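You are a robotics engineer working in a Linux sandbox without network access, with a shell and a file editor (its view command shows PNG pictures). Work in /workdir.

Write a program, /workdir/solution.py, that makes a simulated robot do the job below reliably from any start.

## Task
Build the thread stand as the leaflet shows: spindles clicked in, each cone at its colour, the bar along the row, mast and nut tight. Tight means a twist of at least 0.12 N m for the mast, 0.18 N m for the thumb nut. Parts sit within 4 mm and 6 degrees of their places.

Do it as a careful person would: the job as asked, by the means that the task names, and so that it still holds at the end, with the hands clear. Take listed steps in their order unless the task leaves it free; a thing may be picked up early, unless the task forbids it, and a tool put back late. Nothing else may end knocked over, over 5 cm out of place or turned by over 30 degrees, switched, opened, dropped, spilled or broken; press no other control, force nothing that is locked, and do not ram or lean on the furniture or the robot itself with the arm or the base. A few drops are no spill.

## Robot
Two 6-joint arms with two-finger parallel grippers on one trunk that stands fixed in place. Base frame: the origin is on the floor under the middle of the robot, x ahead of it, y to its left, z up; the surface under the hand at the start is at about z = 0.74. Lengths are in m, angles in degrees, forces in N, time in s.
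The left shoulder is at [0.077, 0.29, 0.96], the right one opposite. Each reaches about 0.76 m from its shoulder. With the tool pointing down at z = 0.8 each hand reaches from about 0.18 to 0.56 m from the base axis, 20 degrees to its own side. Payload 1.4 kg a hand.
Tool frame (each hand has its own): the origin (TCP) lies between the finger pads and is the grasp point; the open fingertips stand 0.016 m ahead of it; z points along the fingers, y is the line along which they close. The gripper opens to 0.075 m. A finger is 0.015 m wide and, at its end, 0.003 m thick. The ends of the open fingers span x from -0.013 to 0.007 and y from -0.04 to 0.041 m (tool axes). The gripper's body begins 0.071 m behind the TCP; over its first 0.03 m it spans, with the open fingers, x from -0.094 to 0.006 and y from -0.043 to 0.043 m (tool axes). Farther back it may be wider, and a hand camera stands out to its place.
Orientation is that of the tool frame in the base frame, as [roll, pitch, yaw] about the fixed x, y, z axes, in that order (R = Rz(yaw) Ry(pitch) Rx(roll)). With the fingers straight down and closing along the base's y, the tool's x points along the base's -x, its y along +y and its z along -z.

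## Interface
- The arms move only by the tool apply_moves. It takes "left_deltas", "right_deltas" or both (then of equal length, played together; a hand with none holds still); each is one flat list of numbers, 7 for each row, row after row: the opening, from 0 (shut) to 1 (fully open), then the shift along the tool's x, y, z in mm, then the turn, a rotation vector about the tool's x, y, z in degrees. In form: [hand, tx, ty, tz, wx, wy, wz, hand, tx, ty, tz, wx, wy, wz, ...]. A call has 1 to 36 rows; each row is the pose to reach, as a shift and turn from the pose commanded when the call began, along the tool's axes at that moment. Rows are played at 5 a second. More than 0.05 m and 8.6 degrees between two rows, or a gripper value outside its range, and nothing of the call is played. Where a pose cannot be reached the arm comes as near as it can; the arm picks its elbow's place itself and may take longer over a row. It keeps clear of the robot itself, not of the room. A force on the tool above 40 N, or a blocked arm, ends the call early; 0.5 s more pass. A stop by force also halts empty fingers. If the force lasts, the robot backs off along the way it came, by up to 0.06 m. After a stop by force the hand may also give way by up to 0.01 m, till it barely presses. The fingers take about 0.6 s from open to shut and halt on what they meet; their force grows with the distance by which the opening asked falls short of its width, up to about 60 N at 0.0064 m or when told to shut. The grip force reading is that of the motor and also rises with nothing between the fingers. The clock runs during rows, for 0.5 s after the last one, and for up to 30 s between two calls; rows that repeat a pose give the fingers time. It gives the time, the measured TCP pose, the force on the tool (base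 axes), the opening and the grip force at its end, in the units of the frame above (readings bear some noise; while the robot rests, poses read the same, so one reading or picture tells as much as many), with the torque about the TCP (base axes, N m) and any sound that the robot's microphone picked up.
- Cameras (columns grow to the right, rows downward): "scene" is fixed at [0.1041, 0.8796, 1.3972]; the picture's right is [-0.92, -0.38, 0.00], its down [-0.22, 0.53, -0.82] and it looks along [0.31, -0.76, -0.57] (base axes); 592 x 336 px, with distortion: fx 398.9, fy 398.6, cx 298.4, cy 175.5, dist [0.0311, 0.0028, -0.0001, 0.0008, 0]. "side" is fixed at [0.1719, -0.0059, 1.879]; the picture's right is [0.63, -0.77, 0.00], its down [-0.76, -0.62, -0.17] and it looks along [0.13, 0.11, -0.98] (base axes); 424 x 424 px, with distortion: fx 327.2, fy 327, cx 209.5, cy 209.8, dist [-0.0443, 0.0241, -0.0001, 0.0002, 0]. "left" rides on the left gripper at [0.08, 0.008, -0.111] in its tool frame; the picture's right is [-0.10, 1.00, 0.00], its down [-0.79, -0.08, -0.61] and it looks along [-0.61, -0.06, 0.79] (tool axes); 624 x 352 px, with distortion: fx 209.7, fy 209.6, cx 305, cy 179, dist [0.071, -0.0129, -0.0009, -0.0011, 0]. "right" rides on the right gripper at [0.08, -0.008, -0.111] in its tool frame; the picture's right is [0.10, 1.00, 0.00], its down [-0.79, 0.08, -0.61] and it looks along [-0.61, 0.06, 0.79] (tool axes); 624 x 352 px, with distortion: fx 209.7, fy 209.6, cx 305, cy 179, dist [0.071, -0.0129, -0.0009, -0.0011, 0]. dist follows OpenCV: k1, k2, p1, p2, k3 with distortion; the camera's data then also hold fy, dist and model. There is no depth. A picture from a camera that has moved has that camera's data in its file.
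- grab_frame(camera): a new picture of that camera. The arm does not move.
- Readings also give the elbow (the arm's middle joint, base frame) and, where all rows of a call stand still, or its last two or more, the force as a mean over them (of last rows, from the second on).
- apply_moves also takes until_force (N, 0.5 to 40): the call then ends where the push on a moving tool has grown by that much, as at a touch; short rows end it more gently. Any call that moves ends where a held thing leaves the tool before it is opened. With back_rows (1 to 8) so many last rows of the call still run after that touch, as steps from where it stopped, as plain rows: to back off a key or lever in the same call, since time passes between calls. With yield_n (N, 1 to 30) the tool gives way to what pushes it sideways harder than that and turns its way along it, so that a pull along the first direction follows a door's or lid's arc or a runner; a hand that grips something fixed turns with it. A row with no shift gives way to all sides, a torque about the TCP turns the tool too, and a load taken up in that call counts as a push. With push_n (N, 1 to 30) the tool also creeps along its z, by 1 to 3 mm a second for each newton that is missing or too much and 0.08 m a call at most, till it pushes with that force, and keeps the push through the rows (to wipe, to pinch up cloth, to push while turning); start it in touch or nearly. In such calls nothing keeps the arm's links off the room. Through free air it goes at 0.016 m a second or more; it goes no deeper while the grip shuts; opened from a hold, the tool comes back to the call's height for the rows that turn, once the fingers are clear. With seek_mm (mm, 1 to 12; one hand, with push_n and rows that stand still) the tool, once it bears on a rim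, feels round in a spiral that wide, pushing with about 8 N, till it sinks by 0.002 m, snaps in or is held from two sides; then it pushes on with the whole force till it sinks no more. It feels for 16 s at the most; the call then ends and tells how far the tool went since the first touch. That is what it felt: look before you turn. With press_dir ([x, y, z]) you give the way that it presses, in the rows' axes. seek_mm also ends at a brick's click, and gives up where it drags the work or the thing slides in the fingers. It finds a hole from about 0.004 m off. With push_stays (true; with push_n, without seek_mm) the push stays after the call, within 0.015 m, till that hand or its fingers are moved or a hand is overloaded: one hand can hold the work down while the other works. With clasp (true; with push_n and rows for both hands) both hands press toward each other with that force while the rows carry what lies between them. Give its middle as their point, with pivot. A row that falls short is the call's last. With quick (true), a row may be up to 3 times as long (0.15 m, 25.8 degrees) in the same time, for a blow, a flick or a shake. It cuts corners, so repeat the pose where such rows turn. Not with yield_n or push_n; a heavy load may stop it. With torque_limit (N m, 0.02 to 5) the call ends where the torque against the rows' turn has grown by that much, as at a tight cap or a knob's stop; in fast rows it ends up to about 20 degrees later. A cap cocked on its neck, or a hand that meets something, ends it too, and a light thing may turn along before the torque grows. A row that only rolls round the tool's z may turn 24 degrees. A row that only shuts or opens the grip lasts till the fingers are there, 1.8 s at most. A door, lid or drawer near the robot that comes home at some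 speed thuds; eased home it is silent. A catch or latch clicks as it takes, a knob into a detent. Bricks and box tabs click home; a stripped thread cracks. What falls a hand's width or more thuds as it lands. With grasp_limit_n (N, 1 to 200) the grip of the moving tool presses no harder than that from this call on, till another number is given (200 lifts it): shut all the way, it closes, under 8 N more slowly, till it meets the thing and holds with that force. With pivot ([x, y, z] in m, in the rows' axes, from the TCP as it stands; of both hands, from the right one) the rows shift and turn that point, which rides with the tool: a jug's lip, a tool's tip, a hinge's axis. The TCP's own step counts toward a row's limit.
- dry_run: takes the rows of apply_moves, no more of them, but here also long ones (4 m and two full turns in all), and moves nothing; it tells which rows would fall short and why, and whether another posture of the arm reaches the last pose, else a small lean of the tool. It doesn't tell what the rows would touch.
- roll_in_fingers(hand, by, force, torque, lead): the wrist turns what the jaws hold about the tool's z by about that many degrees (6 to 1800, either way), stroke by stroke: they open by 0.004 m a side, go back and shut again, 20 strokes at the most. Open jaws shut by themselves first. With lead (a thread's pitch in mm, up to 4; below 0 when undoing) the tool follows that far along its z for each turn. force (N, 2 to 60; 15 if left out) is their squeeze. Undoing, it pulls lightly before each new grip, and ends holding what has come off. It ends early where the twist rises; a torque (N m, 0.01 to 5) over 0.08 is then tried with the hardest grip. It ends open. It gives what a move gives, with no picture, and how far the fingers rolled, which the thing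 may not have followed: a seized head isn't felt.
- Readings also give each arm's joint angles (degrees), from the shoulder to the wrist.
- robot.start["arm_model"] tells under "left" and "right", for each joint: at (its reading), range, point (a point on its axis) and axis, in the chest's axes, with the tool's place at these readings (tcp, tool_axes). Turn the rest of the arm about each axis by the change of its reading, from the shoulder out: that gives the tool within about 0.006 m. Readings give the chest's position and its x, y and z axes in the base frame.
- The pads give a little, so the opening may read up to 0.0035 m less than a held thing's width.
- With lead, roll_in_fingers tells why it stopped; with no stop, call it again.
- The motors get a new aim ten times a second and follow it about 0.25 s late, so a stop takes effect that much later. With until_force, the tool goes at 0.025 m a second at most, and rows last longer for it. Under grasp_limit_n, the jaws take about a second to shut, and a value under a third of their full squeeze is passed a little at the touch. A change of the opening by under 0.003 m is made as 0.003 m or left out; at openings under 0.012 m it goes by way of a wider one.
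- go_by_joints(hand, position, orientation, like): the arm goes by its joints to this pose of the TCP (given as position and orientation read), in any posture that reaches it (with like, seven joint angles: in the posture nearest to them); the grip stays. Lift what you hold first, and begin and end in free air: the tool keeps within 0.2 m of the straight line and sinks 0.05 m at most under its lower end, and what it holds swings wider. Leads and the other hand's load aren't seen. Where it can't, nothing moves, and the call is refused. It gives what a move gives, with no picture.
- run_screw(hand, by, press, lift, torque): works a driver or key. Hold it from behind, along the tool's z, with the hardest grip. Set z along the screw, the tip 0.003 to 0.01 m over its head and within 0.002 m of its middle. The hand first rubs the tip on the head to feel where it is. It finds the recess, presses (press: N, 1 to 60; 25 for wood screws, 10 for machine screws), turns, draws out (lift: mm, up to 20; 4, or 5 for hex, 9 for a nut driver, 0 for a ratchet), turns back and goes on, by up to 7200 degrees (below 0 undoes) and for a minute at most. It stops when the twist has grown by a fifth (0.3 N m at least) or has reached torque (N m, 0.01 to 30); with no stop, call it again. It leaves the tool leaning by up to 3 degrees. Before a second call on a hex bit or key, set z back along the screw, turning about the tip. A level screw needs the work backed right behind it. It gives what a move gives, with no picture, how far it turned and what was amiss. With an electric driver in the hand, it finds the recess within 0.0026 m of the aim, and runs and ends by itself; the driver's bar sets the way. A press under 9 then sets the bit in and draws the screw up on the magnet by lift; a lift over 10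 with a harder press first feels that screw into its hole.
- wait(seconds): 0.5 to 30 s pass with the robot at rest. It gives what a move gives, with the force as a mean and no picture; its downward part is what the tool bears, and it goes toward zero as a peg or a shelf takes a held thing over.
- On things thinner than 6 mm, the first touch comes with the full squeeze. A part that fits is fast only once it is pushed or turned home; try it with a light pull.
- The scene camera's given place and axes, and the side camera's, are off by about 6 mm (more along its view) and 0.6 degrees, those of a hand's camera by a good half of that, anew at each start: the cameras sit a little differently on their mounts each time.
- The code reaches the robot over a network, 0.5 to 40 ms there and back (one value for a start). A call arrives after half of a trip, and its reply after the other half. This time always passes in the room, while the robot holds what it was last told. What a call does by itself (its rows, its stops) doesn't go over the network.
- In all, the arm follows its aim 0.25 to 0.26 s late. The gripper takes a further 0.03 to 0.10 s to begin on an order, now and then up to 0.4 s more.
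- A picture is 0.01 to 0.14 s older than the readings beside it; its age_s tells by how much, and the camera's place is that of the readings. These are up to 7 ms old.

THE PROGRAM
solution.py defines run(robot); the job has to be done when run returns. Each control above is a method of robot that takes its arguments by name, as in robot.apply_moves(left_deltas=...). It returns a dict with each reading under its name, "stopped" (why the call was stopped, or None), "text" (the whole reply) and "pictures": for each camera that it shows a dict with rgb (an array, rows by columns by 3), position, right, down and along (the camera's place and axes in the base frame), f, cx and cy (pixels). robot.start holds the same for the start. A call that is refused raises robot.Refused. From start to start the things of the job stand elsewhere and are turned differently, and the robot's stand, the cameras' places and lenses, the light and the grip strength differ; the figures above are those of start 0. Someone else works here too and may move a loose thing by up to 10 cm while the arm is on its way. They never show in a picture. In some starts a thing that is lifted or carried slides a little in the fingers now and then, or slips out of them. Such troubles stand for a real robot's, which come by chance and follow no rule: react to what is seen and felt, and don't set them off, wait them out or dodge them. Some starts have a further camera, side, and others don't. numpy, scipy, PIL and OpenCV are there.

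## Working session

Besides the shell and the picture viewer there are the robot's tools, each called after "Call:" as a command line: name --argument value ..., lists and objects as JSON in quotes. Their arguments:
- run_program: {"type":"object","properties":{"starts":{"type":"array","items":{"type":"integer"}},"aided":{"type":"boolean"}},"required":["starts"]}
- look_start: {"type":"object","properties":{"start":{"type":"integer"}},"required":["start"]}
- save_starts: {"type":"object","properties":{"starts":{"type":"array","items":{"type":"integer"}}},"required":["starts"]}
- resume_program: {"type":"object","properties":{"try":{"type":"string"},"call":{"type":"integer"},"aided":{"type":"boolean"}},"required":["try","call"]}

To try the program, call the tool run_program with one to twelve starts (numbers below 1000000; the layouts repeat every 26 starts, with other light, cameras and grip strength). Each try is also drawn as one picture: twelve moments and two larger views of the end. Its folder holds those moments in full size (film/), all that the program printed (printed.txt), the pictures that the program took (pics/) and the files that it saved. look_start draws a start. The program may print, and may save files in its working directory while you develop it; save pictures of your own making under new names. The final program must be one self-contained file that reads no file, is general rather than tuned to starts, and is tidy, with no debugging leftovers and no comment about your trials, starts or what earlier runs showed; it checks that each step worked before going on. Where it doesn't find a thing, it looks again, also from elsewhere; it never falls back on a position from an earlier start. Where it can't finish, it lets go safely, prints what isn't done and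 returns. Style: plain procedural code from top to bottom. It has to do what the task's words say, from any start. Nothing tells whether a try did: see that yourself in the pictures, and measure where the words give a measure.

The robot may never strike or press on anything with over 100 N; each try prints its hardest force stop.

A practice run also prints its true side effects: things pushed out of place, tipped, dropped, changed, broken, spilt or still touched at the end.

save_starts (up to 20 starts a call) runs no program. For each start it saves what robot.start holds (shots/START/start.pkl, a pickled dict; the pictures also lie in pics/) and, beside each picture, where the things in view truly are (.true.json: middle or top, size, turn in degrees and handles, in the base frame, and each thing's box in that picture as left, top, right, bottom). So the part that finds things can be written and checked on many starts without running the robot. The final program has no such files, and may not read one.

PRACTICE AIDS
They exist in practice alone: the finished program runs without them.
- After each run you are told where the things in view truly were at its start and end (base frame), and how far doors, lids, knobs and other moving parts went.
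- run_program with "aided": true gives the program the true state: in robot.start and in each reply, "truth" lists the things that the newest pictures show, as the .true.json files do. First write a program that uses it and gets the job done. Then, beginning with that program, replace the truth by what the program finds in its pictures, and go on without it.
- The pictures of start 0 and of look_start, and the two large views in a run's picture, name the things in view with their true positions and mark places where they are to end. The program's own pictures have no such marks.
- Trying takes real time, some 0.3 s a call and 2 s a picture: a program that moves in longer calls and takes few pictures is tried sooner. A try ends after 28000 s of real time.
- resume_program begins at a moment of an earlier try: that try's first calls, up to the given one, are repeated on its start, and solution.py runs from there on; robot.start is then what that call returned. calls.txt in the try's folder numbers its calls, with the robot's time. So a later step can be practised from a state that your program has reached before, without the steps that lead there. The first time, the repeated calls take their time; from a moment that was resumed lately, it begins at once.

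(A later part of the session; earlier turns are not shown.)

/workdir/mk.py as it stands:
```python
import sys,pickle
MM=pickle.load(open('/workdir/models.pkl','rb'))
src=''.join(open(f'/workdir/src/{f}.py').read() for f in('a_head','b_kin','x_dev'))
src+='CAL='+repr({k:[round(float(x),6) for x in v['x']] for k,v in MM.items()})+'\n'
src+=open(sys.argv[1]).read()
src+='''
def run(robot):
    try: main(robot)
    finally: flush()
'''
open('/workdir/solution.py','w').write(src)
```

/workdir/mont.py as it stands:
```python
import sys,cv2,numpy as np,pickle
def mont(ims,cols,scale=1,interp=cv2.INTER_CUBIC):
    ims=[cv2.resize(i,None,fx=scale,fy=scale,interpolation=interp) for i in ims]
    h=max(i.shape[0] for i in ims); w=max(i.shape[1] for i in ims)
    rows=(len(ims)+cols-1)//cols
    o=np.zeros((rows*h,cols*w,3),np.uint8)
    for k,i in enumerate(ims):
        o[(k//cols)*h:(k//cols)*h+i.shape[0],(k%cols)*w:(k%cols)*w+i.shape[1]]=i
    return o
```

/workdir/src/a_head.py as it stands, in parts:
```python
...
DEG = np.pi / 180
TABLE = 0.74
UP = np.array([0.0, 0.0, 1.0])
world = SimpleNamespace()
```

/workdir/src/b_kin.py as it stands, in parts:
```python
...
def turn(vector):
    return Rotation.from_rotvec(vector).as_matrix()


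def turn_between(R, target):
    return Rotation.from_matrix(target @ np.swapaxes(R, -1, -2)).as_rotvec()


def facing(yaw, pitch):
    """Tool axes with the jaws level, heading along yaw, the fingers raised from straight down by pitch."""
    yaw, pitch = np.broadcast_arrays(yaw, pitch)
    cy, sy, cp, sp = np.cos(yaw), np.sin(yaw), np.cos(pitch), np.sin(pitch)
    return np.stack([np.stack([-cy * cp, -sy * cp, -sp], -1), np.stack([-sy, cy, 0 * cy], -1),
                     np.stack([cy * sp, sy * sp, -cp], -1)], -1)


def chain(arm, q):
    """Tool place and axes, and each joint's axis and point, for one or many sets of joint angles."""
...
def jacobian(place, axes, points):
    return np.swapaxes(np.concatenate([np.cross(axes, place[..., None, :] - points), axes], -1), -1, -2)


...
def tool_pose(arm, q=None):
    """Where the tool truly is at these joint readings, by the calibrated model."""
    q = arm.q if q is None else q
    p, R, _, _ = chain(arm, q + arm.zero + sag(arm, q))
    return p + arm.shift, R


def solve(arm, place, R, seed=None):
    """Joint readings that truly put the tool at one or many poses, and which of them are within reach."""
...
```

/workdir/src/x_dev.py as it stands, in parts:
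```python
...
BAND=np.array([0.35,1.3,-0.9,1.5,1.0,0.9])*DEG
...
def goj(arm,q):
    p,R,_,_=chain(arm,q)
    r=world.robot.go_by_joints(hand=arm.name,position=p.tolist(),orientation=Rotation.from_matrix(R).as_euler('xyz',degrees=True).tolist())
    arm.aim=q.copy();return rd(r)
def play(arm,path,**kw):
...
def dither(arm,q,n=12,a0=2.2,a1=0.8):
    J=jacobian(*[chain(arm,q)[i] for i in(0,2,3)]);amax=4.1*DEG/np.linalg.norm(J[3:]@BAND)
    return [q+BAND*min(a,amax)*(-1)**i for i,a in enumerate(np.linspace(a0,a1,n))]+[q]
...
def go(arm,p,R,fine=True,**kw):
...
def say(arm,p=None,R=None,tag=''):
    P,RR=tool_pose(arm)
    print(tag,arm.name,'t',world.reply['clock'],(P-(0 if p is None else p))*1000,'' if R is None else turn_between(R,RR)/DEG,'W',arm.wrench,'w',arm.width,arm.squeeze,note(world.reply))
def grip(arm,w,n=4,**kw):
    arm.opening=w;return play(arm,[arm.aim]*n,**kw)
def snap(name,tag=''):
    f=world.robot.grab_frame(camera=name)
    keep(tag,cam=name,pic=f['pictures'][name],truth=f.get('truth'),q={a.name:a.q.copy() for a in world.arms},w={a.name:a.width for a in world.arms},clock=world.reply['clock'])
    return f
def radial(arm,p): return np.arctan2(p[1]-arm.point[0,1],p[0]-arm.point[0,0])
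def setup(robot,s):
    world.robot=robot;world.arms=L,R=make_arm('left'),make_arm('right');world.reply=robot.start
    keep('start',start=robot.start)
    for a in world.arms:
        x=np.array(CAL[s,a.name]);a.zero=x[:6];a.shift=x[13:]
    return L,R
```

Call:
run_program --starts '[1]' --aided true

```text
start 1: the program ran to its end; ended at 58 s after 27 calls; force stops 0; side effects: none; picture: runs/011_start1/film.png
truly, at the start (base frame, m): thread stand base middle [0.42, 0.034, 0.755], turned -95.0 degrees; cone dish middle [0.612, -0.39, 0.747], turned -3.0 degrees; cone adapter middle [0.49, 0.332, 0.761], turned 42.0 degrees; yellow thread cone middle [0.413, 0.294, 0.796], turned -100.0 degrees; cone dish middle [0.452, -0.289, 0.747], turned 85.0 degrees; cone adapter middle [0.559, 0.234, 0.761], turned 79.0 degrees; orange thread cone middle [0.3, 0.273, 0.796], turned -170.0 degrees; cone dish middle [0.292, -0.207, 0.747], turned -73.0 degrees; cone adapter middle [0.571, 0.159, 0.761], turned -15.0 degrees; teal thread cone middle [0.453, 0.437, 0.796], turned -162.0 degrees; cone dish middle [0.296, -0.322, 0.747], turned -163.0 degrees; cone adapter middle [0.537, -0.014, 0.761], turned -90.0 degrees; purple thread cone middle [0.317, 0.444, 0.796], turned -152.0 degrees; thread guide bar middle [0.294, 0.025, 0.758], turned -78.0 degrees; spindle middle [0.545, -0.088, 0.799], turned -88.0 degrees; spindle middle [0.547, -0.133, 0.799], turned -88.0 degrees
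truly, at the end (base frame, m): thread stand base middle [0.42, 0.034, 0.755], turned -95.0 degrees; cone dish middle [0.612, -0.39, 0.747], turned -3.0 degrees; cone adapter middle [0.49, 0.332, 0.761], turned 42.0 degrees; yellow thread cone middle [0.413, 0.294, 0.796], turned -100.0 degrees; cone dish middle [0.452, -0.289, 0.747], turned 85.0 degrees; cone adapter middle [0.559, 0.234, 0.761], turned 79.0 degrees; orange thread cone middle [0.3, 0.273, 0.796], turned -170.0 degrees; cone dish middle [0.292, -0.207, 0.747], turned -73.0 degrees; cone adapter middle [0.571, 0.159, 0.761], turned -15.0 degrees; teal thread cone middle [0.453, 0.437, 0.796], turned -162.0 degrees; cone dish middle [0.296, -0.322, 0.747], turned -163.0 degrees; cone adapter middle [0.537, -0.014, 0.761], turned -90.0 degrees; purple thread cone middle [0.317, 0.444, 0.796], turned -152.0 degrees; thread guide bar middle [0.294, 0.025, 0.758], turned -78.0 degrees; spindle middle [0.545, -0.088, 0.799], turned -88.0 degrees; spindle middle [0.547, -0.133, 0.799], turned -88.0 degrees
of: [120.0, -120.0]
   dq [ 0.1   4.29  2.52  2.86 -0.32 -0.01] tau [-0.1  -6.38 -3.27 -0.37  0.03  0.04] kp [ 56.77  85.35  74.13   7.39   5.82 140.92]
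10 right t 45.3 [-6.15  1.4  -6.41] [ 0.35  1.15 -0.08] W [-1.1   1.   10.9  -0.04  0.   -0.04] w 0.0 41.6 right joints allow a turn about the tool's z of: [120.0, -120.0]
   dq [ 0.17  1.9   0.98  1.26 -0.19 -0.12] tau [ 0.18 -3.59 -1.78 -0.19 -0.04  0.05] kp [-58.28 108.21 104.17   8.82 -13.18  23.19]
0 right t 47.2 [-4.97  1.62 -4.71] [0.35 0.93 0.03] W [-1.3   1.3   1.2  -0.01 -0.01  0.01] w 0.0 42.1 right joints allow a turn about the tool's z of: [120.0, -120.0]
   dq [ 0.12 -0.45 -0.55 -0.4  -0.11 -0.09] tau [ 0.31 -0.11  0.43  0.33 -0.13  0.02] kp [-153.22  -13.62   45.22   47.22  -67.42   14.27]
goj right t 48.0 [ -5.67   1.35 -12.86] [ 0.31  0.93 -0.07] W [-0.6  -0.3  -1.8  -0.03 -0.04 -0.03] w 0.0 42.2 
!! stopped in row 18 (right hand): the force on the tool changed by as much as was asked; the commanded pose now lies on the row's line, as far along as the tool got right joints allow a turn about the tool's z of: [120.0, -120.0] | stopped in row 18 (right hand): the force on the tool changed by as much as was asked; the commanded pose now lies on the row's line, as far along as the tool got
until right t 52.1 [ -0.15  -0.44 -25.22] [ 0.02  0.15 -0.05] W [-1.1   0.4   4.1  -0.01  0.03 -0.03] w 0.0 41.2 right joints allow a turn about the tool's z of: [120.0, -120.0] | stopped in row 18 (right hand): the force on the tool changed by as much as was asked; the commanded pose now lies on the row's line, as far along as the tool got
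[-0.02 -1.22 -0.39  0.09  0.03  0.02]
resync right t 52.8 [ -0.15  -0.53 -25.05] [ 0.01  0.14 -0.06] W [ 0.   -0.5   3.1  -0.01  0.01 -0.03] w 0.0 41.5 
[-0.21 -1.14 -0.75 -0.19  0.1   0.  ]
push right t 55.4 [ -0.48  -0.68 -27.11] [-0.    0.19 -0.09] W [-6.1   1.8  17.6   0.04  0.15  0.  ] w 0.0 41.7 right joints allow a turn about the tool's z of: [120.0, -120.0]
[-0.13 -4.9  -1.03  0.76  0.07 -0.02]
after right t 56.5 [ -0.48  -0.68 -27.11] [-0.    0.19 -0.09] W [-6.6   1.9  18.4   0.05  0.13 -0.02] w 0.0 41.9 right joints allow a turn about the tool's z of: [120.0, -120.0]
[-0.17 -5.11 -1.01  0.82  0.07 -0.  ]
resync right t 57.3 [ -0.26  -0.64 -25.39] [ 0.03  0.16 -0.07] W [-1.7   0.6   7.4  -0.01  0.06  0.  ] w 0.0 41.4 
[ 0.   -2.25 -0.82  0.1   0.03 -0.01]
goj right t 58.2 [10.5  -3.91 48.23] [-0.95 -2.42 -0.08] W [ 0.7   0.2   0.4   0.04 -0.03 -0.01] w 0.0 42.0
```

```bash
cd /workdir; cut -c1-200 runs/011_start1/printed.txt | head -24; sed -i "s/def note(r): return ' | '.join(l for l in r\['text'\].split('\\\\n') if not l.startswith(('left_','right_','chest','clock')))/def note(r): return ' | '.join(l for l in r['text'].split('\\\\n') if not l.startswith(('left_','right_','chest','clock')) and 'joints allow' not in l)/" src/x_dev.py; grep -n "def note" src/x_dev.py
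```

```text
 right t 19.4 [-0.56 -0.86 -0.76] [ 0.09  0.28 -0.29] W [0.6  0.1  0.   0.04 0.02 0.02] w 0.0 41.5 right joints allow a turn about the tool's z of: [120.0, -120.0]
 right t 29.2 [-0.19 -0.11 -0.17] [0.07 0.05 0.03] W [-0.2   0.4  -0.1   0.02 -0.01 -0.02] w 0.0 41.9 right joints allow a turn about the tool's z of: [120.0, -120.0]
3 right t 30.9 [-0.8  -0.52 -0.87] [ 0.02  0.14 -0.08] W [ 0.4  -0.5  -0.5  -0.02  0.02 -0.01] w 0.0 42.1 right joints allow a turn about the tool's z of: [120.0, -120.0]
   dq [ 0.19  0.71  0.36  0.14 -0.17 -0.1 ] tau [-0.14  0.09 -0.11 -0.09  0.08 -0.01] kp [41.65 -6.88 16.59 38.55 28.37 -8.65]
6 right t 32.7 [-3.64  0.84 -2.88] [ 0.21  0.63 -0.  ] W [-0.8   0.1   0.4  -0.02 -0.04 -0.04] w 0.0 41.6 right joints allow a turn about the tool's z of: [120.0, -120.0]
   dq [ 0.14  1.35  0.53  0.52 -0.15 -0.08] tau [-0.1  -0.03  0.2   0.12  0.05  0.03] kp [ 41.65   1.32 -21.83 -13.83  19.14  19.27]
10 right t 34.4 [-6.15  1.72 -6.17] [ 0.34  1.17 -0.01] W [ 0.5  -0.4   6.1   0.    0.06 -0.04] w 0.0 41.8 right joints allow a turn about the tool's z of: [120.0, -120.0]
   dq [ 0.12  1.95  0.98  1.2  -0.2  -0.09] tau [-0.12 -2.22 -1.52 -0.37  0.07  0.02] kp [57.69 65.33 88.73 17.86 19.8  13.03]
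15 right t 36.2 [-6.64  1.81 -7.08] [0.3  1.33 0.02] W [-0.9   0.3  10.7   0.01  0.04 -0.02] w 0.0 41.7 right joints allow a turn about the tool's z of: [120.0, -120.0]
   dq [ 0.09  3.09  1.78  1.99 -0.28 -0.07] tau [-0.03 -3.54 -1.86 -0.23  0.02  0.02] kp [17.04 65.69 59.69  6.52  3.6  13.31]
20 right t 37.9 [-7.12  1.25 -7.94] [ 0.32  1.4  -0.08] W [ 0.4  -0.9  16.    0.    0.09  0.  ] w 0.0 41.5 right joints allow a turn about the tool's z of: [120.0, -120.0]
   dq [ 0.2   4.24  2.58  2.85 -0.28 -0.06] tau [-0.27 -5.7  -3.64 -0.82  0.15 -0.04] kp [ 77.56  76.97  80.97  16.47  31.41 -37.19]
25 right t 39.6 [-8.93  1.62 -9.25] [ 0.33  1.69 -0.06] W [-0.6  -1.1  21.1   0.05  0.1  -0.02] w 0.0 41.9 right joints allow a turn about the tool's z of: [120.0, -120.0]
   dq [ 0.19  5.44  3.16  3.65 -0.36 -0.02] tau [-0.48 -7.24 -4.27 -0.78  0.22 -0.03] kp [142.78  76.2   77.41  12.27  34.26 -77.78]
30 right t 41.4 [-11.05   2.31 -10.88] [ 0.46  2.05 -0.07] W [ 0.7  -0.4  26.1   0.06  0.07 -0.05] w 0.0 41.5 right joints allow a turn about the tool's z of: [120.0, -120.0]
   dq [ 0.2   6.59  3.76  4.39 -0.35 -0.02] tau [-0.1  -9.16 -5.71 -1.23  0.03  0.05] kp [ 29.07  79.69  86.95  15.99   4.87 119.04]
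20 right t 43.3 [-7.14  1.72 -7.86] [0.27 1.41 0.05] W [-1.9   0.5  19.4   0.04  0.04 -0.04] w 0.0 41.5 right joints allow a turn about the tool's z of: [120.0, -120.0]
   dq [ 0.1   4.29  2.52  2.86 -0.32 -0.01] tau [-0.1  -6.38 -3.27 -0.37  0.03  0.04] kp [ 56.77  85.35  74.13   7.39   5.82 140.92]
10 right t 45.3 [-6.15  1.4  -6.41] [ 0.35  1.15 -0.08] W [-1.1   1.   10.9  -0.04  0.   -0.04] w 0.0 41.6 right joints allow a turn about the tool's z of: [120.0, -120.0]
   dq [ 0.17  1.9   0.98  1.26 -0.19 -0.12] tau [ 0.18 -3.59 -1.78 -0.19 -0.04  0.05] kp [-58.28 108.21 104.17   8.82 -13.18  23.19]
0 right t 47.2 [-4.97  1.62 -4.71] [0.35 0.93 0.03] W [-1.3   1.3   1.2  -0.01 -0.01  0.01] w 0.0 42.1 right joints allow a turn about the tool's z of: [120.0, -120.0]
   dq [ 0.12 -0.45 -0.55 -0.4  -0.11 -0.09] tau [ 0.31 -0.11  0.43  0.33 -0.13  0.02] kp [-153.22  -13.62   45.22   47.22  -67.42   14.27]
goj right t 48.0 [ -5.67   1.35 -12.86] [ 0.31  0.93 -0.07] W [-0.6  -0.3  -1.8  -0.03 -0.04 -0.03] w 0.0 42.2 
!! stopped in row 18 (right hand): the force on the tool changed by as much as was asked; the commanded pose now lies on the row's line, as far along as the tool got right joints allow a turn about th
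31:def note(r): return ' | '.join(l for l in r['text'].split('\n') if not l.startswith(('left_','right_','chest','clock')) and 'joints allow' not in l)
```

```bash
cd /workdir; cat >> src/x_dev.py <<'E'
def aimcam(arm,target,cam,tag=''):
    "put this arm's camera at cam looking at target"
    d=np.array(target)-cam;yaw=np.arctan2(d[1],d[0]);pitch=np.arctan2(np.hypot(d[0],d[1]),-d[2])-37.6*DEG
    R=facing(yaw,pitch);p=np.array(cam)-R@[0.08,0,-0.111]
    go(arm,p,R,fine=False);play(arm,dither(arm,arm.aim))
def line(arm,p,R,step=0.004,amp=1.6,**kw):
    p0,R0=tool_pose(arm,arm.aim);w=turn_between(R0,R)
    n=int(max(2,np.ceil(np.linalg.norm(p-p0)/step),np.ceil(np.linalg.norm(w)/(2.5*DEG))))
    t=np.arange(1,n+1)/n
    q,ok=solve(arm,p0+(p-p0)*t[:,None],turn(w*t[:,None])@R0,arm.aim);assert ok.all(),ok
    return play(arm,list(q+BAND*amp*(-1.)**np.arange(n)[:,None])+dither(arm,q[-1],6,1.8,0.8),**kw)
KP=np.array([80,80,80,18,18,18.])
def lean(arm,q,F,M=(0,0,0)):
    pp,_,ax,pt=chain(arm,q);return q+jacobian(pp,ax,pt).T@np.r_[F,M]/KP
E
cat > e2.py <<'E'
def main(robot):
    L,R=setup(robot,1)
    goj(R,R.q);goj(L,L.q)
    b=np.array([0.42,0.034,TABLE])+0.0052*np.array([np.cos(-5*DEG),np.sin(-5*DEG),0])
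    m=np.array([0.5513,-0.2679,TABLE])
    for a in(L,R):
        yw=np.arange(-120,121,10)*DEG
        for pit in(10,20,30,40,50,60,75,90):
            ok=solve(a,b+0.222*UP,facing(radial(a,b)+yw,pit*DEG))[1]
            print(a.name,pit,''.join('#' if o else '.' for o in ok))
    aimcam(L,b+0.07*UP,np.array([0.30,0.19,0.97]));snap('left','obs')
    Rt=facing(radial(R,m),35*DEG);p=m+0.208*UP
    R.opening=0.05
    go(R,p-Rt[:,2]*0.06,Rt);snap('right','pre')
    line(R,p,Rt);go(R,p,Rt);snap('right','at')
    grip(R,0);say(R,p,Rt,'shut');snap('right','shut')
    line(R,p+0.04*UP,Rt);say(R,p,Rt,'lifted');snap('right','lifted')
    Rt=facing(radial(R,b),35*DEG);p=b+0.228*UP
    line(R,p+0.03*UP,Rt,step=0.02);go(R,p+0.01*UP,Rt);snap('right','over');snap('left','over')
    line(R,p-0.015*UP,Rt,step=0.002);say(R,p,Rt,'down');snap('right','down');snap('left','down')
E
python mk.py e2.py
```

```text
(no output)
```

Call:
run_program --starts '[1]' --aided true

```text
start 1: the program ran to its end; ended at 54 s after 30 calls; force stops 0; side effects: ts mast is still touched; picture: runs/012_start1/film.png
truly, at the start (base frame, m): thread stand base middle [0.42, 0.034, 0.755], turned -95.0 degrees; cone dish middle [0.612, -0.39, 0.747], turned -3.0 degrees; cone adapter middle [0.49, 0.332, 0.761], turned 42.0 degrees; yellow thread cone middle [0.413, 0.294, 0.796], turned -100.0 degrees; cone dish middle [0.452, -0.289, 0.747], turned 85.0 degrees; cone adapter middle [0.559, 0.234, 0.761], turned 79.0 degrees; orange thread cone middle [0.3, 0.273, 0.796], turned -170.0 degrees; cone dish middle [0.292, -0.207, 0.747], turned -73.0 degrees; cone adapter middle [0.571, 0.159, 0.761], turned -15.0 degrees; teal thread cone middle [0.453, 0.437, 0.796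], turned -162.0 degrees; cone dish middle [0.296, -0.322, 0.747], turned -163.0 degrees; cone adapter middle [0.537, -0.014, 0.761], turned -90.0 degrees; purple thread cone middle [0.317, 0.444, 0.796], turned -152.0 degrees; thread guide bar middle [0.294, 0.025, 0.758], turned -78.0 degrees; spindle middle [0.545, -0.088, 0.799], turned -88.0 degrees; spindle middle [0.547, -0.133, 0.799], turned -88.0 degrees
truly, at the end (base frame, m): thread stand base middle [0.42, 0.034, 0.755], turned -95.0 degrees; cone dish middle [0.612, -0.39, 0.747], turned -3.0 degrees; cone adapter middle [0.49, 0.332, 0.761], turned 42.0 degrees; yellow thread cone middle [0.413, 0.294, 0.796], turned -100.0 degrees; cone dish middle [0.452, -0.289, 0.747], turned 85.0 degrees; cone adapter middle [0.559, 0.234, 0.761], turned 79.0 degrees; orange thread cone middle [0.3, 0.273, 0.796], turned -170.0 degrees; cone dish middle [0.292, -0.207, 0.747], turned -73.0 degrees; cone adapter middle [0.571, 0.159, 0.761], turned -15.0 degrees; teal thread cone middle [0.453, 0.437, 0.796], turned -162.0 degrees; cone dish middle [0.296, -0.322, 0.747], turned -163.0 degrees; cone adapter middle [0.537, -0.014, 0.761], turned -90.0 degrees; purple thread cone middle [0.317, 0.444, 0.796], turned -152.0 degrees; thread guide bar middle [0.294, 0.025, 0.758], turned -78.0 degrees; spindle middle [0.545, -0.088, 0.799], turned -88.0 degrees; spindle middle [0.547, -0.133, 0.799], turned -88.0 degrees
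eft 10 .........................
left 20 .......###########.......
left 30 ......##############.....
left 40 .....###############.....
left 50 .....###############.....
left 60 .....###############.....
left 75 .....###############.....
left 90 ......#############......
right 10 .........................
right 20 .......###########.......
right 30 .....###############.....
right 40 .....###############.....
right 50 .....###############.....
right 60 .....###############.....
right 75 .....###############.....
right 90 ......#############......
 left t 6.5 [ 2.52  5.54 11.05] [ 0.59 -0.97  2.23] W [ 0.5  -0.8   1.1   0.06  0.03  0.06] w 0.075 0.1 
 right t 26.8 [ 0.42 -0.42 -0.45] [ 0.02 -0.02 -0.28] W [-0.3   0.7  -0.7  -0.01  0.01 -0.01] w 0.05 0.1 
 right t 41.0 [-0.17 -0.34 -0.63] [-0.01  0.13 -0.03] W [ 1.3  -0.2  -0.3  -0.04  0.05 -0.03] w 0.05 0.1 
shut right t 42.6 [-0.26  0.23 -0.9 ] [-0.09  0.15  0.02] W [-1.1   0.1   0.1   0.02  0.05 -0.02] w 0.0209 58.7 
lifted right t 46.6 [-3.88 -0.07 30.2 ] [-0.19  1.52 -0.01] W [-0.4   0.5  -1.6  -0.04 -0.02 -0.04] w 0.0209 59.0 
!! None right hand out of reach, approached as far as the arm can: row 15 (row 15: the arm would meet the other arm; short by 0.015 m and 3.0 degrees)
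!! None right hand out of reach, approached as far as the arm can: row 1 (row 1: the arm would meet the other arm; short by 0.007 m and 0.0 degrees)
!! None right hand out of reach, approached as far as the arm can: row 1 (row 1: the arm would meet the other arm; short by 0.026 m and 2.0 degrees)
!! None right hand out of reach, approached as far as the arm can: row 1 (row 1: the arm would meet the other arm; short by 0.026 m and 2.0 degrees)
!! None right hand out of reach, approached as far as the arm can: row 1 (row 1: the arm would meet the other arm; short by 0.027 m and 2.0 degrees)
 right t 53.2 [ 14.65 -46.79  16.96] [-0.09  0.15 -5.31] W [-3.1  -3.   -3.2  -0.01 -0.03  0.03] w 0.0209 59.4 right hand out of reach, approached as far as the arm can: row 1 (row 1: the arm would meet the other arm; short by 0.027 m and 2.0 degrees)
!! None right hand out of reach, approached as far as the arm can: row 1 (row 1: the arm would meet the other arm; short by 0.015 m and 3.0 degrees)
down right t 54.0 [ 14.65 -46.71  27.04] [-0.07  0.13 -5.31] W [-2.   -3.2  -2.5   0.03 -0.03  0.02] w 0.0209 59.3 right hand out of reach, approached as far as the arm can: row 1 (row 1: the arm would meet the other arm; short by 0.015 m and 3.0 degrees)
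```

View /workdir/runs/012_start1/film.png

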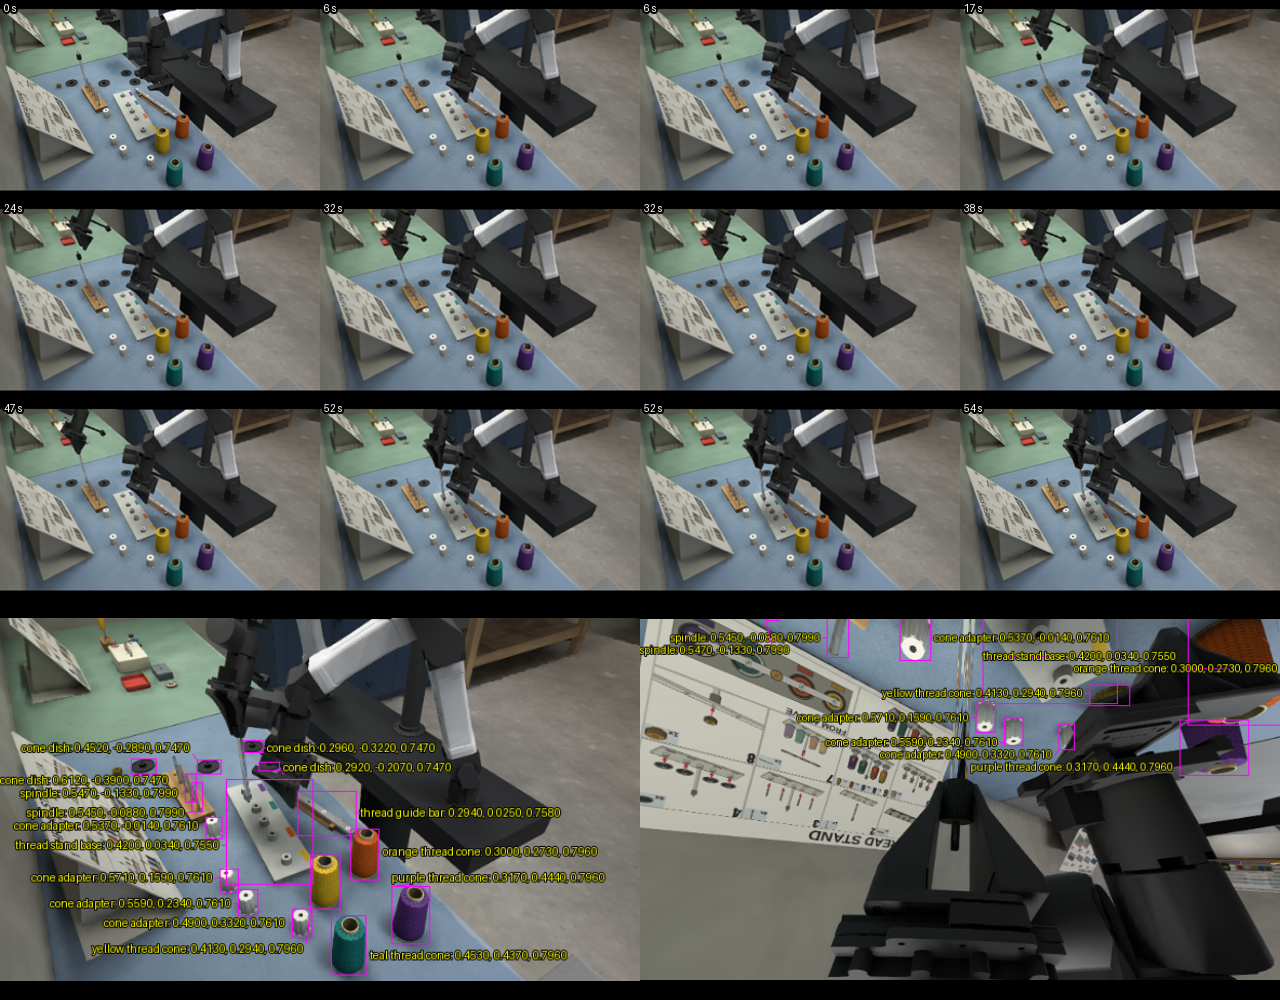

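```bash
cd /workdir; cat > show.py <<'E'
import sys,pickle,cv2,glob,numpy as np
from mont import mont
run=sorted(glob.glob(f'runs/{sys.argv[1]}*'))[0]
L=[(t,d) for t,d in pickle.load(open(run+'/log.pkl','rb')) if 'pic' in d]
sel=eval(sys.argv[2]) if len(sys.argv)>2 else range(len(L))
ims=[]
for i in sel:
    t,d=L[i];im=d['pic']['rgb'][...,::-1].copy()
    if d['cam'] in('left','right'): im=im[::-1,::-1].copy()
    cv2.putText(im,f"{i} {d['cam']} {t}",(5,20),0,0.6,(0,0,255),2);ims.append(im)
cv2.imwrite('v/a.png',mont(ims,int(sys.argv[3]) if len(sys.argv)>3 else 3,float(sys.argv[4]) if len(sys.argv)>4 else 1));print(len(L))
E
python show.py 012
```

```text
9
```

View /workdir/v/a.png

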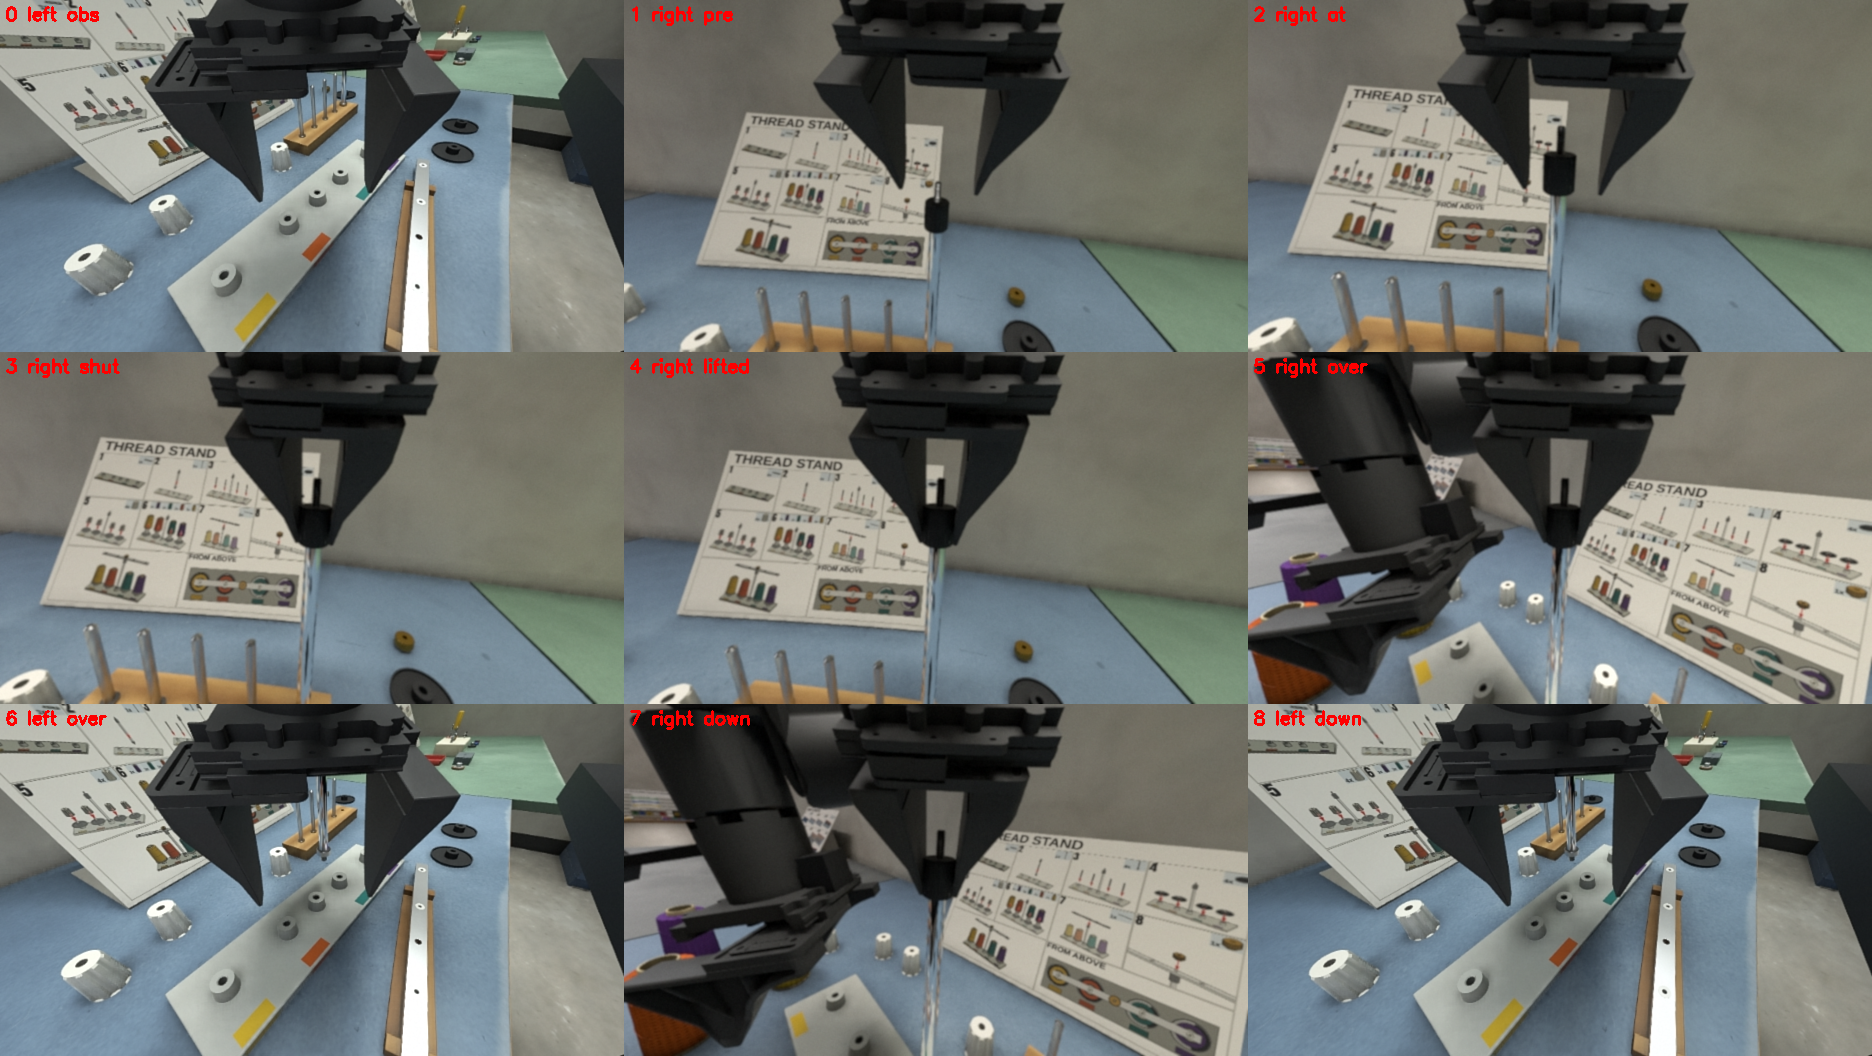

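```bash
cd /workdir; sed -i 's/-37.6\*DEG/-22*DEG/' src/x_dev.py; sed -i 's/np.array(\[0.30,0.19,0.97\])/np.array([0.25,0.33,0.97])/; /for a in(L,R):/,/print(a.name/d' e2.py; python mk.py e2.py
cat > brief.sh <<'E'
#!/bin/bash
cut -c1-220 $(ls -d /workdir/runs/* | tail -1)/printed.txt | tail -${1:-40}
E
chmod +x brief.sh
```

```text
(no output)
```

Call:
run_program --starts '[1]'

```text
start 1: the program ran to its end; ended at 73 s after 30 calls; force stops 0; side effects: ts mast is still touched; picture: runs/013_start1/film.png
truly, at the start (base frame, m): thread stand base middle [0.42, 0.034, 0.755], turned -95.0 degrees; cone dish middle [0.612, -0.39, 0.747], turned -3.0 degrees; cone adapter middle [0.49, 0.332, 0.761], turned 42.0 degrees; yellow thread cone middle [0.413, 0.294, 0.796], turned -100.0 degrees; cone dish middle [0.452, -0.289, 0.747], turned 85.0 degrees; cone adapter middle [0.559, 0.234, 0.761], turned 79.0 degrees; orange thread cone middle [0.3, 0.273, 0.796], turned -170.0 degrees; cone dish middle [0.292, -0.207, 0.747], turned -73.0 degrees; cone adapter middle [0.571, 0.159, 0.761], turned -15.0 degrees; teal thread cone middle [0.453, 0.437, 0.796], turned -162.0 degrees; cone dish middle [0.296, -0.322, 0.747], turned -163.0 degrees; cone adapter middle [0.537, -0.014, 0.761], turned -90.0 degrees; purple thread cone middle [0.317, 0.444, 0.796], turned -152.0 degrees; thread guide bar middle [0.294, 0.025, 0.758], turned -78.0 degrees; spindle middle [0.545, -0.088, 0.799], turned -88.0 degrees; spindle middle [0.547, -0.133, 0.799], turned -88.0 degrees
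truly, at the end (base frame, m): thread stand base middle [0.421, 0.034, 0.755], turned -95.0 degrees; cone dish middle [0.612, -0.39, 0.747], turned -3.0 degrees; cone adapter middle [0.49, 0.332, 0.761], turned 42.0 degrees; yellow thread cone middle [0.413, 0.294, 0.796], turned -100.0 degrees; cone dish middle [0.452, -0.289, 0.747], turned 85.0 degrees; cone adapter middle [0.559, 0.234, 0.761], turned 79.0 degrees; orange thread cone middle [0.3, 0.273, 0.796], turned -170.0 degrees; cone dish middle [0.292, -0.207, 0.747], turned -73.0 degrees; cone adapter middle [0.571, 0.159, 0.761], turned -15.0 degrees; teal thread cone middle [0.453, 0.437, 0.796], turned -162.0 degrees; cone dish middle [0.296, -0.322, 0.747], turned -163.0 degrees; cone adapter middle [0.537, -0.014, 0.761], turned -90.0 degrees; purple thread cone middle [0.317, 0.444, 0.796], turned -152.0 degrees; thread guide bar middle [0.294, 0.025, 0.758], turned -78.0 degrees; spindle middle [0.545, -0.088, 0.799], turned -88.0 degrees; spindle middle [0.547, -0.133, 0.799], turned -88.0 degrees
 left t 11.9 [-2.1   0.75 -2.52] [0.94 2.04 1.15] W [ 0.6  -0.6   0.6   0.06  0.03  0.03] w 0.075 0.1 
 right t 32.2 [-0.3  -0.22 -0.98] [ 0.09  0.19 -0.22] W [-0.8   0.2  -0.1  -0.02 -0.01  0.  ] w 0.05 0.0 
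 right t 43.7 [-0.14 -0.2  -0.37] [-0.07  0.   -0.1 ] W [-0.9   0.7  -0.4  -0.03  0.02 -0.05] w 0.05 0.0 
shut right t 45.3 [-0.14 -0.37 -0.37] [-0.05  0.   -0.15] W [-0.6   0.1   0.2  -0.01  0.05 -0.01] w 0.0209 58.7 
lifted right t 49.3 [-3.15  0.62 33.89] [-0.18  1.01 -0.03] W [-1.1   0.5  -1.4   0.   -0.01  0.04] w 0.0209 58.8 
 right t 66.7 [1.83 1.08 1.23] [ 0.4  -0.59  0.03] W [ 1.1   0.7  -1.2   0.02  0.01 -0.03] w 0.021 59.0 
down right t 73.3 [-1.   -1.93 -7.67] [ 0.07  0.1  -0.69] W [ 1.4  -0.3   4.9  -0.04  0.28  0.02] w 0.0209 58.5
```

```bash
cd /workdir; python show.py 013 "[5,6,7,8]" 2 1.5
```

```text
9
```

View /workdir/v/a.png

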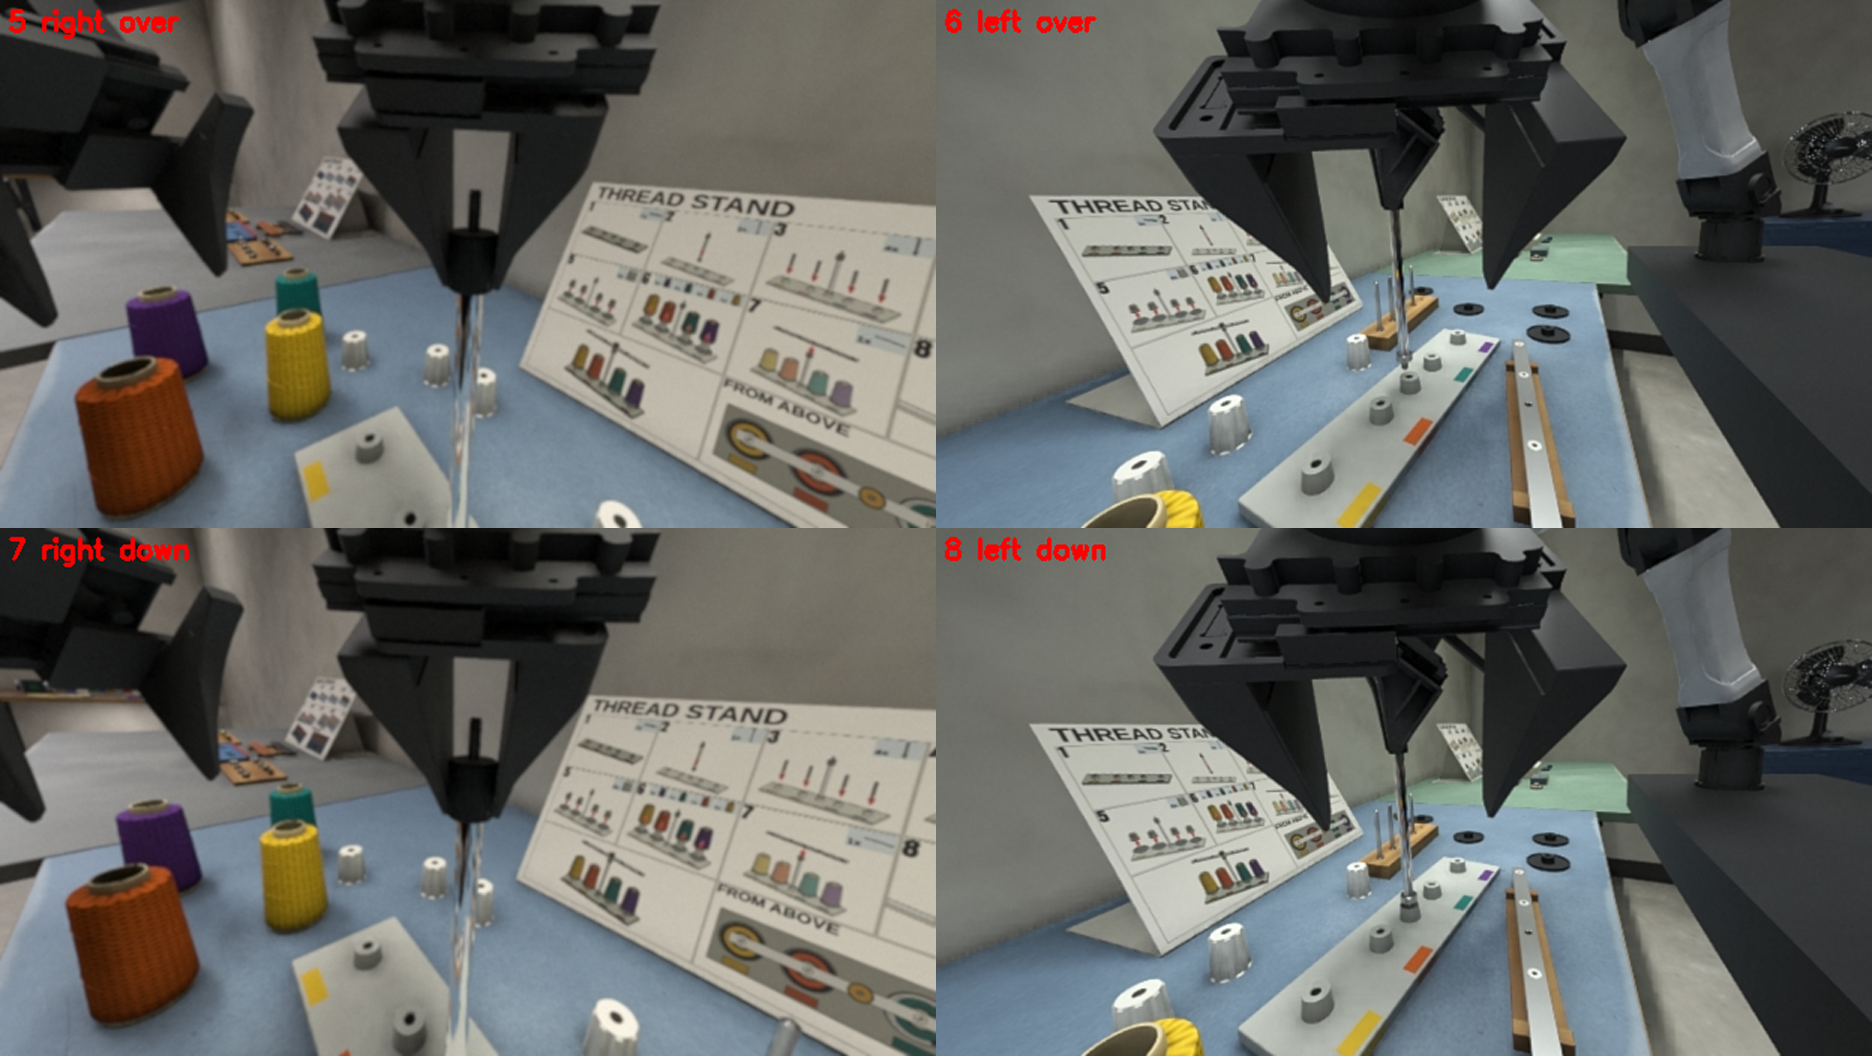

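```bash
cd /workdir; python - <<'E'
s=open('mk.py').read()
s=s.replace("src+=open(sys.argv[1]).read()","""ST={}
for k in(1,5,17):
    d=pickle.load(open(f'/workdir/shots/{k}/start.pkl','rb'));ST[k]={n:d[n] for n in('arm_model','chest position')}
src+='ST='+repr(ST)+'\\n'
src+=open(sys.argv[1]).read()""")
open('mk.py','w').write(s)
s=open('src/x_dev.py').read()
s=s.replace("    world.robot=robot;","    if 'arm_model' not in robot.start: robot.start.update(ST[s])\n    world.robot=robot;")
s+='''
def arc(arm,c,y0,y1,pit,dz=0,step=4,amp=1.6,F=0,**kw):
    n=int(np.ceil(abs(y1-y0)/(step*DEG)));t=np.arange(1,n+1)/n
    q,ok=solve(arm,c+UP*dz*t[:,None],facing(y0+(y1-y0)*t,pit));assert ok.all(),ok
    q=np.array([lean(arm,x,-F*UP) for x in q])
    return play(arm,list(q+BAND*amp*(-1.)**np.arange(n)[:,None])+dither(arm,q[-1],6,1.8,0.8),**kw)
def tr(f,name='base'):
    return [(t['centre'],t['yaw'],t['tilt']) for t in (f.get('truth') or []) if name in t['name']]
'''
open('src/x_dev.py','w').write(s)
E
cat > e3.py <<'E'
def main(robot):
    if 'left_position' not in robot.start: robot.start=dict(robot.wait(seconds=0.5))
    L,R=setup(robot,1)
    goj(R,R.q)
    b=np.array([0.42,0.034,TABLE])+0.0052*np.array([np.cos(-5*DEG),np.sin(-5*DEG),0])
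    y=radial(R,b);pit=35*DEG;c=b+0.2203*UP
    arc(R,c,y,y-50*DEG,pit,F=3);say(R,c,None,'first')
    for k in range(14):
        grip(R,0.04,3)
        arc(R,c,y-50*DEG,y+50*DEG,pit,step=5);go(R,c,facing(y+50*DEG,pit))
        grip(R,0,3)
        arc(R,c,y+50*DEG,y-50*DEG,pit,F=3);say(R,c,facing(y-50*DEG,pit),k)
        print(tr(snap('left',str(k))))
        if abs(R.wrench[5])>0.3:break
E
python mk.py e3.py; tail -4 runs/013_start1/calls.txt
```

```text
27 66.8 s grab_frame
28 73.3 s apply_moves
29 73.4 s grab_frame
30 73.4 s grab_frame
```

Call:
resume_program --try "013_start1" --call 28 --aided true

```text
start 1: the program ran to its end; ended at 515 s after 148 calls; force stops 0; side effects: ts mast is still touched; picture: runs/014_start1/film.png
truly, at the start (base frame, m): thread stand base middle [0.42, 0.034, 0.755], turned -95.0 degrees; cone dish middle [0.612, -0.39, 0.747], turned -3.0 degrees; cone adapter middle [0.49, 0.332, 0.761], turned 42.0 degrees; yellow thread cone middle [0.413, 0.294, 0.796], turned -100.0 degrees; cone dish middle [0.452, -0.289, 0.747], turned 85.0 degrees; cone adapter middle [0.559, 0.234, 0.761], turned 79.0 degrees; orange thread cone middle [0.3, 0.273, 0.796], turned -170.0 degrees; cone dish middle [0.292, -0.207, 0.747], turned -73.0 degrees; cone adapter middle [0.571, 0.159, 0.761], turned -15.0 degrees; teal thread cone middle [0.453, 0.437, 0.796], turned -162.0 degrees; cone dish middle [0.296, -0.322, 0.747], turned -163.0 degrees; cone adapter middle [0.537, -0.014, 0.761], turned -90.0 degrees; purple thread cone middle [0.317, 0.444, 0.796], turned -152.0 degrees; thread guide bar middle [0.294, 0.025, 0.758], turned -78.0 degrees; spindle middle [0.545, -0.088, 0.799], turned -88.0 degrees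; spindle middle [0.547, -0.133, 0.799], turned -88.0 degrees
truly, at the end (base frame, m): thread stand base middle [0.421, 0.034, 0.755], turned -95.0 degrees; cone dish middle [0.612, -0.39, 0.747], turned -3.0 degrees; cone adapter middle [0.49, 0.332, 0.761], turned 42.0 degrees; yellow thread cone middle [0.413, 0.294, 0.796], turned -100.0 degrees; cone dish middle [0.452, -0.289, 0.747], turned 85.0 degrees; cone adapter middle [0.559, 0.234, 0.761], turned 79.0 degrees; orange thread cone middle [0.3, 0.273, 0.796], turned -170.0 degrees; cone dish middle [0.292, -0.207, 0.747], turned -73.0 degrees; cone adapter middle [0.571, 0.159, 0.761], turned -15.0 degrees; teal thread cone middle [0.453, 0.437, 0.796], turned -162.0 degrees; cone dish middle [0.296, -0.322, 0.747], turned -163.0 degrees; cone adapter middle [0.537, -0.014, 0.761], turned -90.0 degrees; purple thread cone middle [0.317, 0.444, 0.796], turned -152.0 degrees; thread guide bar middle [0.294, 0.025, 0.758], turned -78.0 degrees; spindle middle [0.545, -0.088, 0.799], turned -88.0 degrees; spindle middle [0.547, -0.133, 0.799], turned -88.0 degrees
1  0.13] W [ 1.5   0.6   1.6  -0.01  0.04 -0.01] w 0.0398 0.0 
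4 right t 236.7 [ 1.11 -0.36 -2.04] [-0.21 -0.   -0.72] W [ 1.3   1.    3.9   0.05  0.06 -0.01] w 0.0208 59.3 
[([0.421, 0.034, 0.755], -95.0, 0)]
 right t 255.5 [-0.35  0.05  0.29] [-0.09  0.08  0.01] W [-0.4  -1.2  -0.1   0.01  0.01 -0.02] w 0.0398 0.1 
5 right t 266.3 [ 1.51 -0.17 -0.42] [ 0.04 -0.08 -0.74] W [ 0.3  -0.2   2.6   0.1   0.05 -0.06] w 0.0209 59.2 
[([0.421, 0.034, 0.755], -95.0, 0)]
 right t 285.1 [ 0.04 -0.16 -0.43] [-0.07  0.01  0.05] W [ 0.    0.7  -0.2   0.    0.03  0.01] w 0.0398 0.1 
6 right t 296.3 [ 1.23 -0.18 -1.28] [-0.11 -0.02 -0.55] W [0.7  0.6  4.   0.02 0.13 0.02] w 0.0206 59.4 
[([0.421, 0.034, 0.755], -95.0, 0)]
 right t 317.7 [-0.15 -0.81 -2.12] [-0.25  0.26  0.02] W [-1.   -0.8  -0.3   0.01  0.   -0.03] w 0.0397 0.1 
7 right t 328.8 [ 1.48 -0.2  -2.49] [-0.03  0.02 -0.77] W [1.9  1.4  3.7  0.07 0.08 0.03] w 0.0209 59.0 
[([0.421, 0.034, 0.755], -95.0, 0)]
 right t 347.9 [-0.49 -0.14  0.6 ] [-0.03  0.03  0.07] W [-0.5  -0.2   0.3  -0.01  0.   -0.02] w 0.0398 0.1 
8 right t 358.8 [ 1.35  0.19 -0.12] [-0.16 -0.31 -0.63] W [1.1  1.9  5.2  0.04 0.07 0.  ] w 0.0206 59.2 
[([0.421, 0.034, 0.755], -95.0, 0)]
 right t 380.8 [ 0.43 -0.51  0.47] [ 0.   -0.01 -0.08] W [-1.1  -0.2   0.3  -0.03  0.02 -0.03] w 0.0397 0.0 
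9 right t 391.6 [ 1.41 -0.07 -0.4 ] [ 0.04 -0.   -0.83] W [ 1.9   2.3   5.4  -0.06  0.09 -0.03] w 0.0208 58.9 
[([0.421, 0.034, 0.755], -95.0, 0)]
 right t 410.8 [-0.14  0.14  0.46] [-0.07 -0.08 -0.  ] W [ 1.3   1.7   0.4  -0.06  0.05 -0.01] w 0.0398 0.1 
10 right t 421.8 [ 2.33 -0.46 -0.61] [-0.2  -0.34 -0.85] W [ 0.2   0.7   3.5   0.15 -0.05  0.01] w 0.0208 58.9 
[([0.421, 0.034, 0.755], -95.0, 0)]
 right t 440.6 [ 0.2  -0.7  -0.28] [-0.12  0.17 -0.03] W [-1.1   0.6   0.4  -0.02  0.    0.  ] w 0.0398 0.1 
11 right t 451.4 [ 1.47 -0.17 -1.24] [-0.    0.17 -1.01] W [ 1.    0.8   3.8   0.09  0.08 -0.02] w 0.0208 58.9 
[([0.421, 0.034, 0.755], -95.0, 0)]
 right t 470.6 [ 0.23 -0.72  0.17] [-0.09 -0.02 -0.09] W [-1.7  -1.1  -1.6  -0.01 -0.01  0.  ] w 0.0398 0.0 
12 right t 481.4 [ 0.95 -0.05 -0.35] [-0.28  0.07 -0.59] W [ 1.9   1.    4.2  -0.03  0.11 -0.01] w 0.0208 59.1 
[([0.421, 0.034, 0.755], -95.0, 0)]
 right t 503.5 [-0.42 -0.35 -1.85] [-0.19  0.2  -0.02] W [ 0.4  -0.7   0.7  -0.03  0.02 -0.01] w 0.0398 0.3 
13 right t 514.5 [ 1.22 -0.06 -2.73] [-0.02  0.17 -0.9 ] W [ 0.4   2.    3.3  -0.05  0.02 -0.06] w 0.0208 59.3 
[([0.421, 0.034, 0.755], -95.0, 0)]
```

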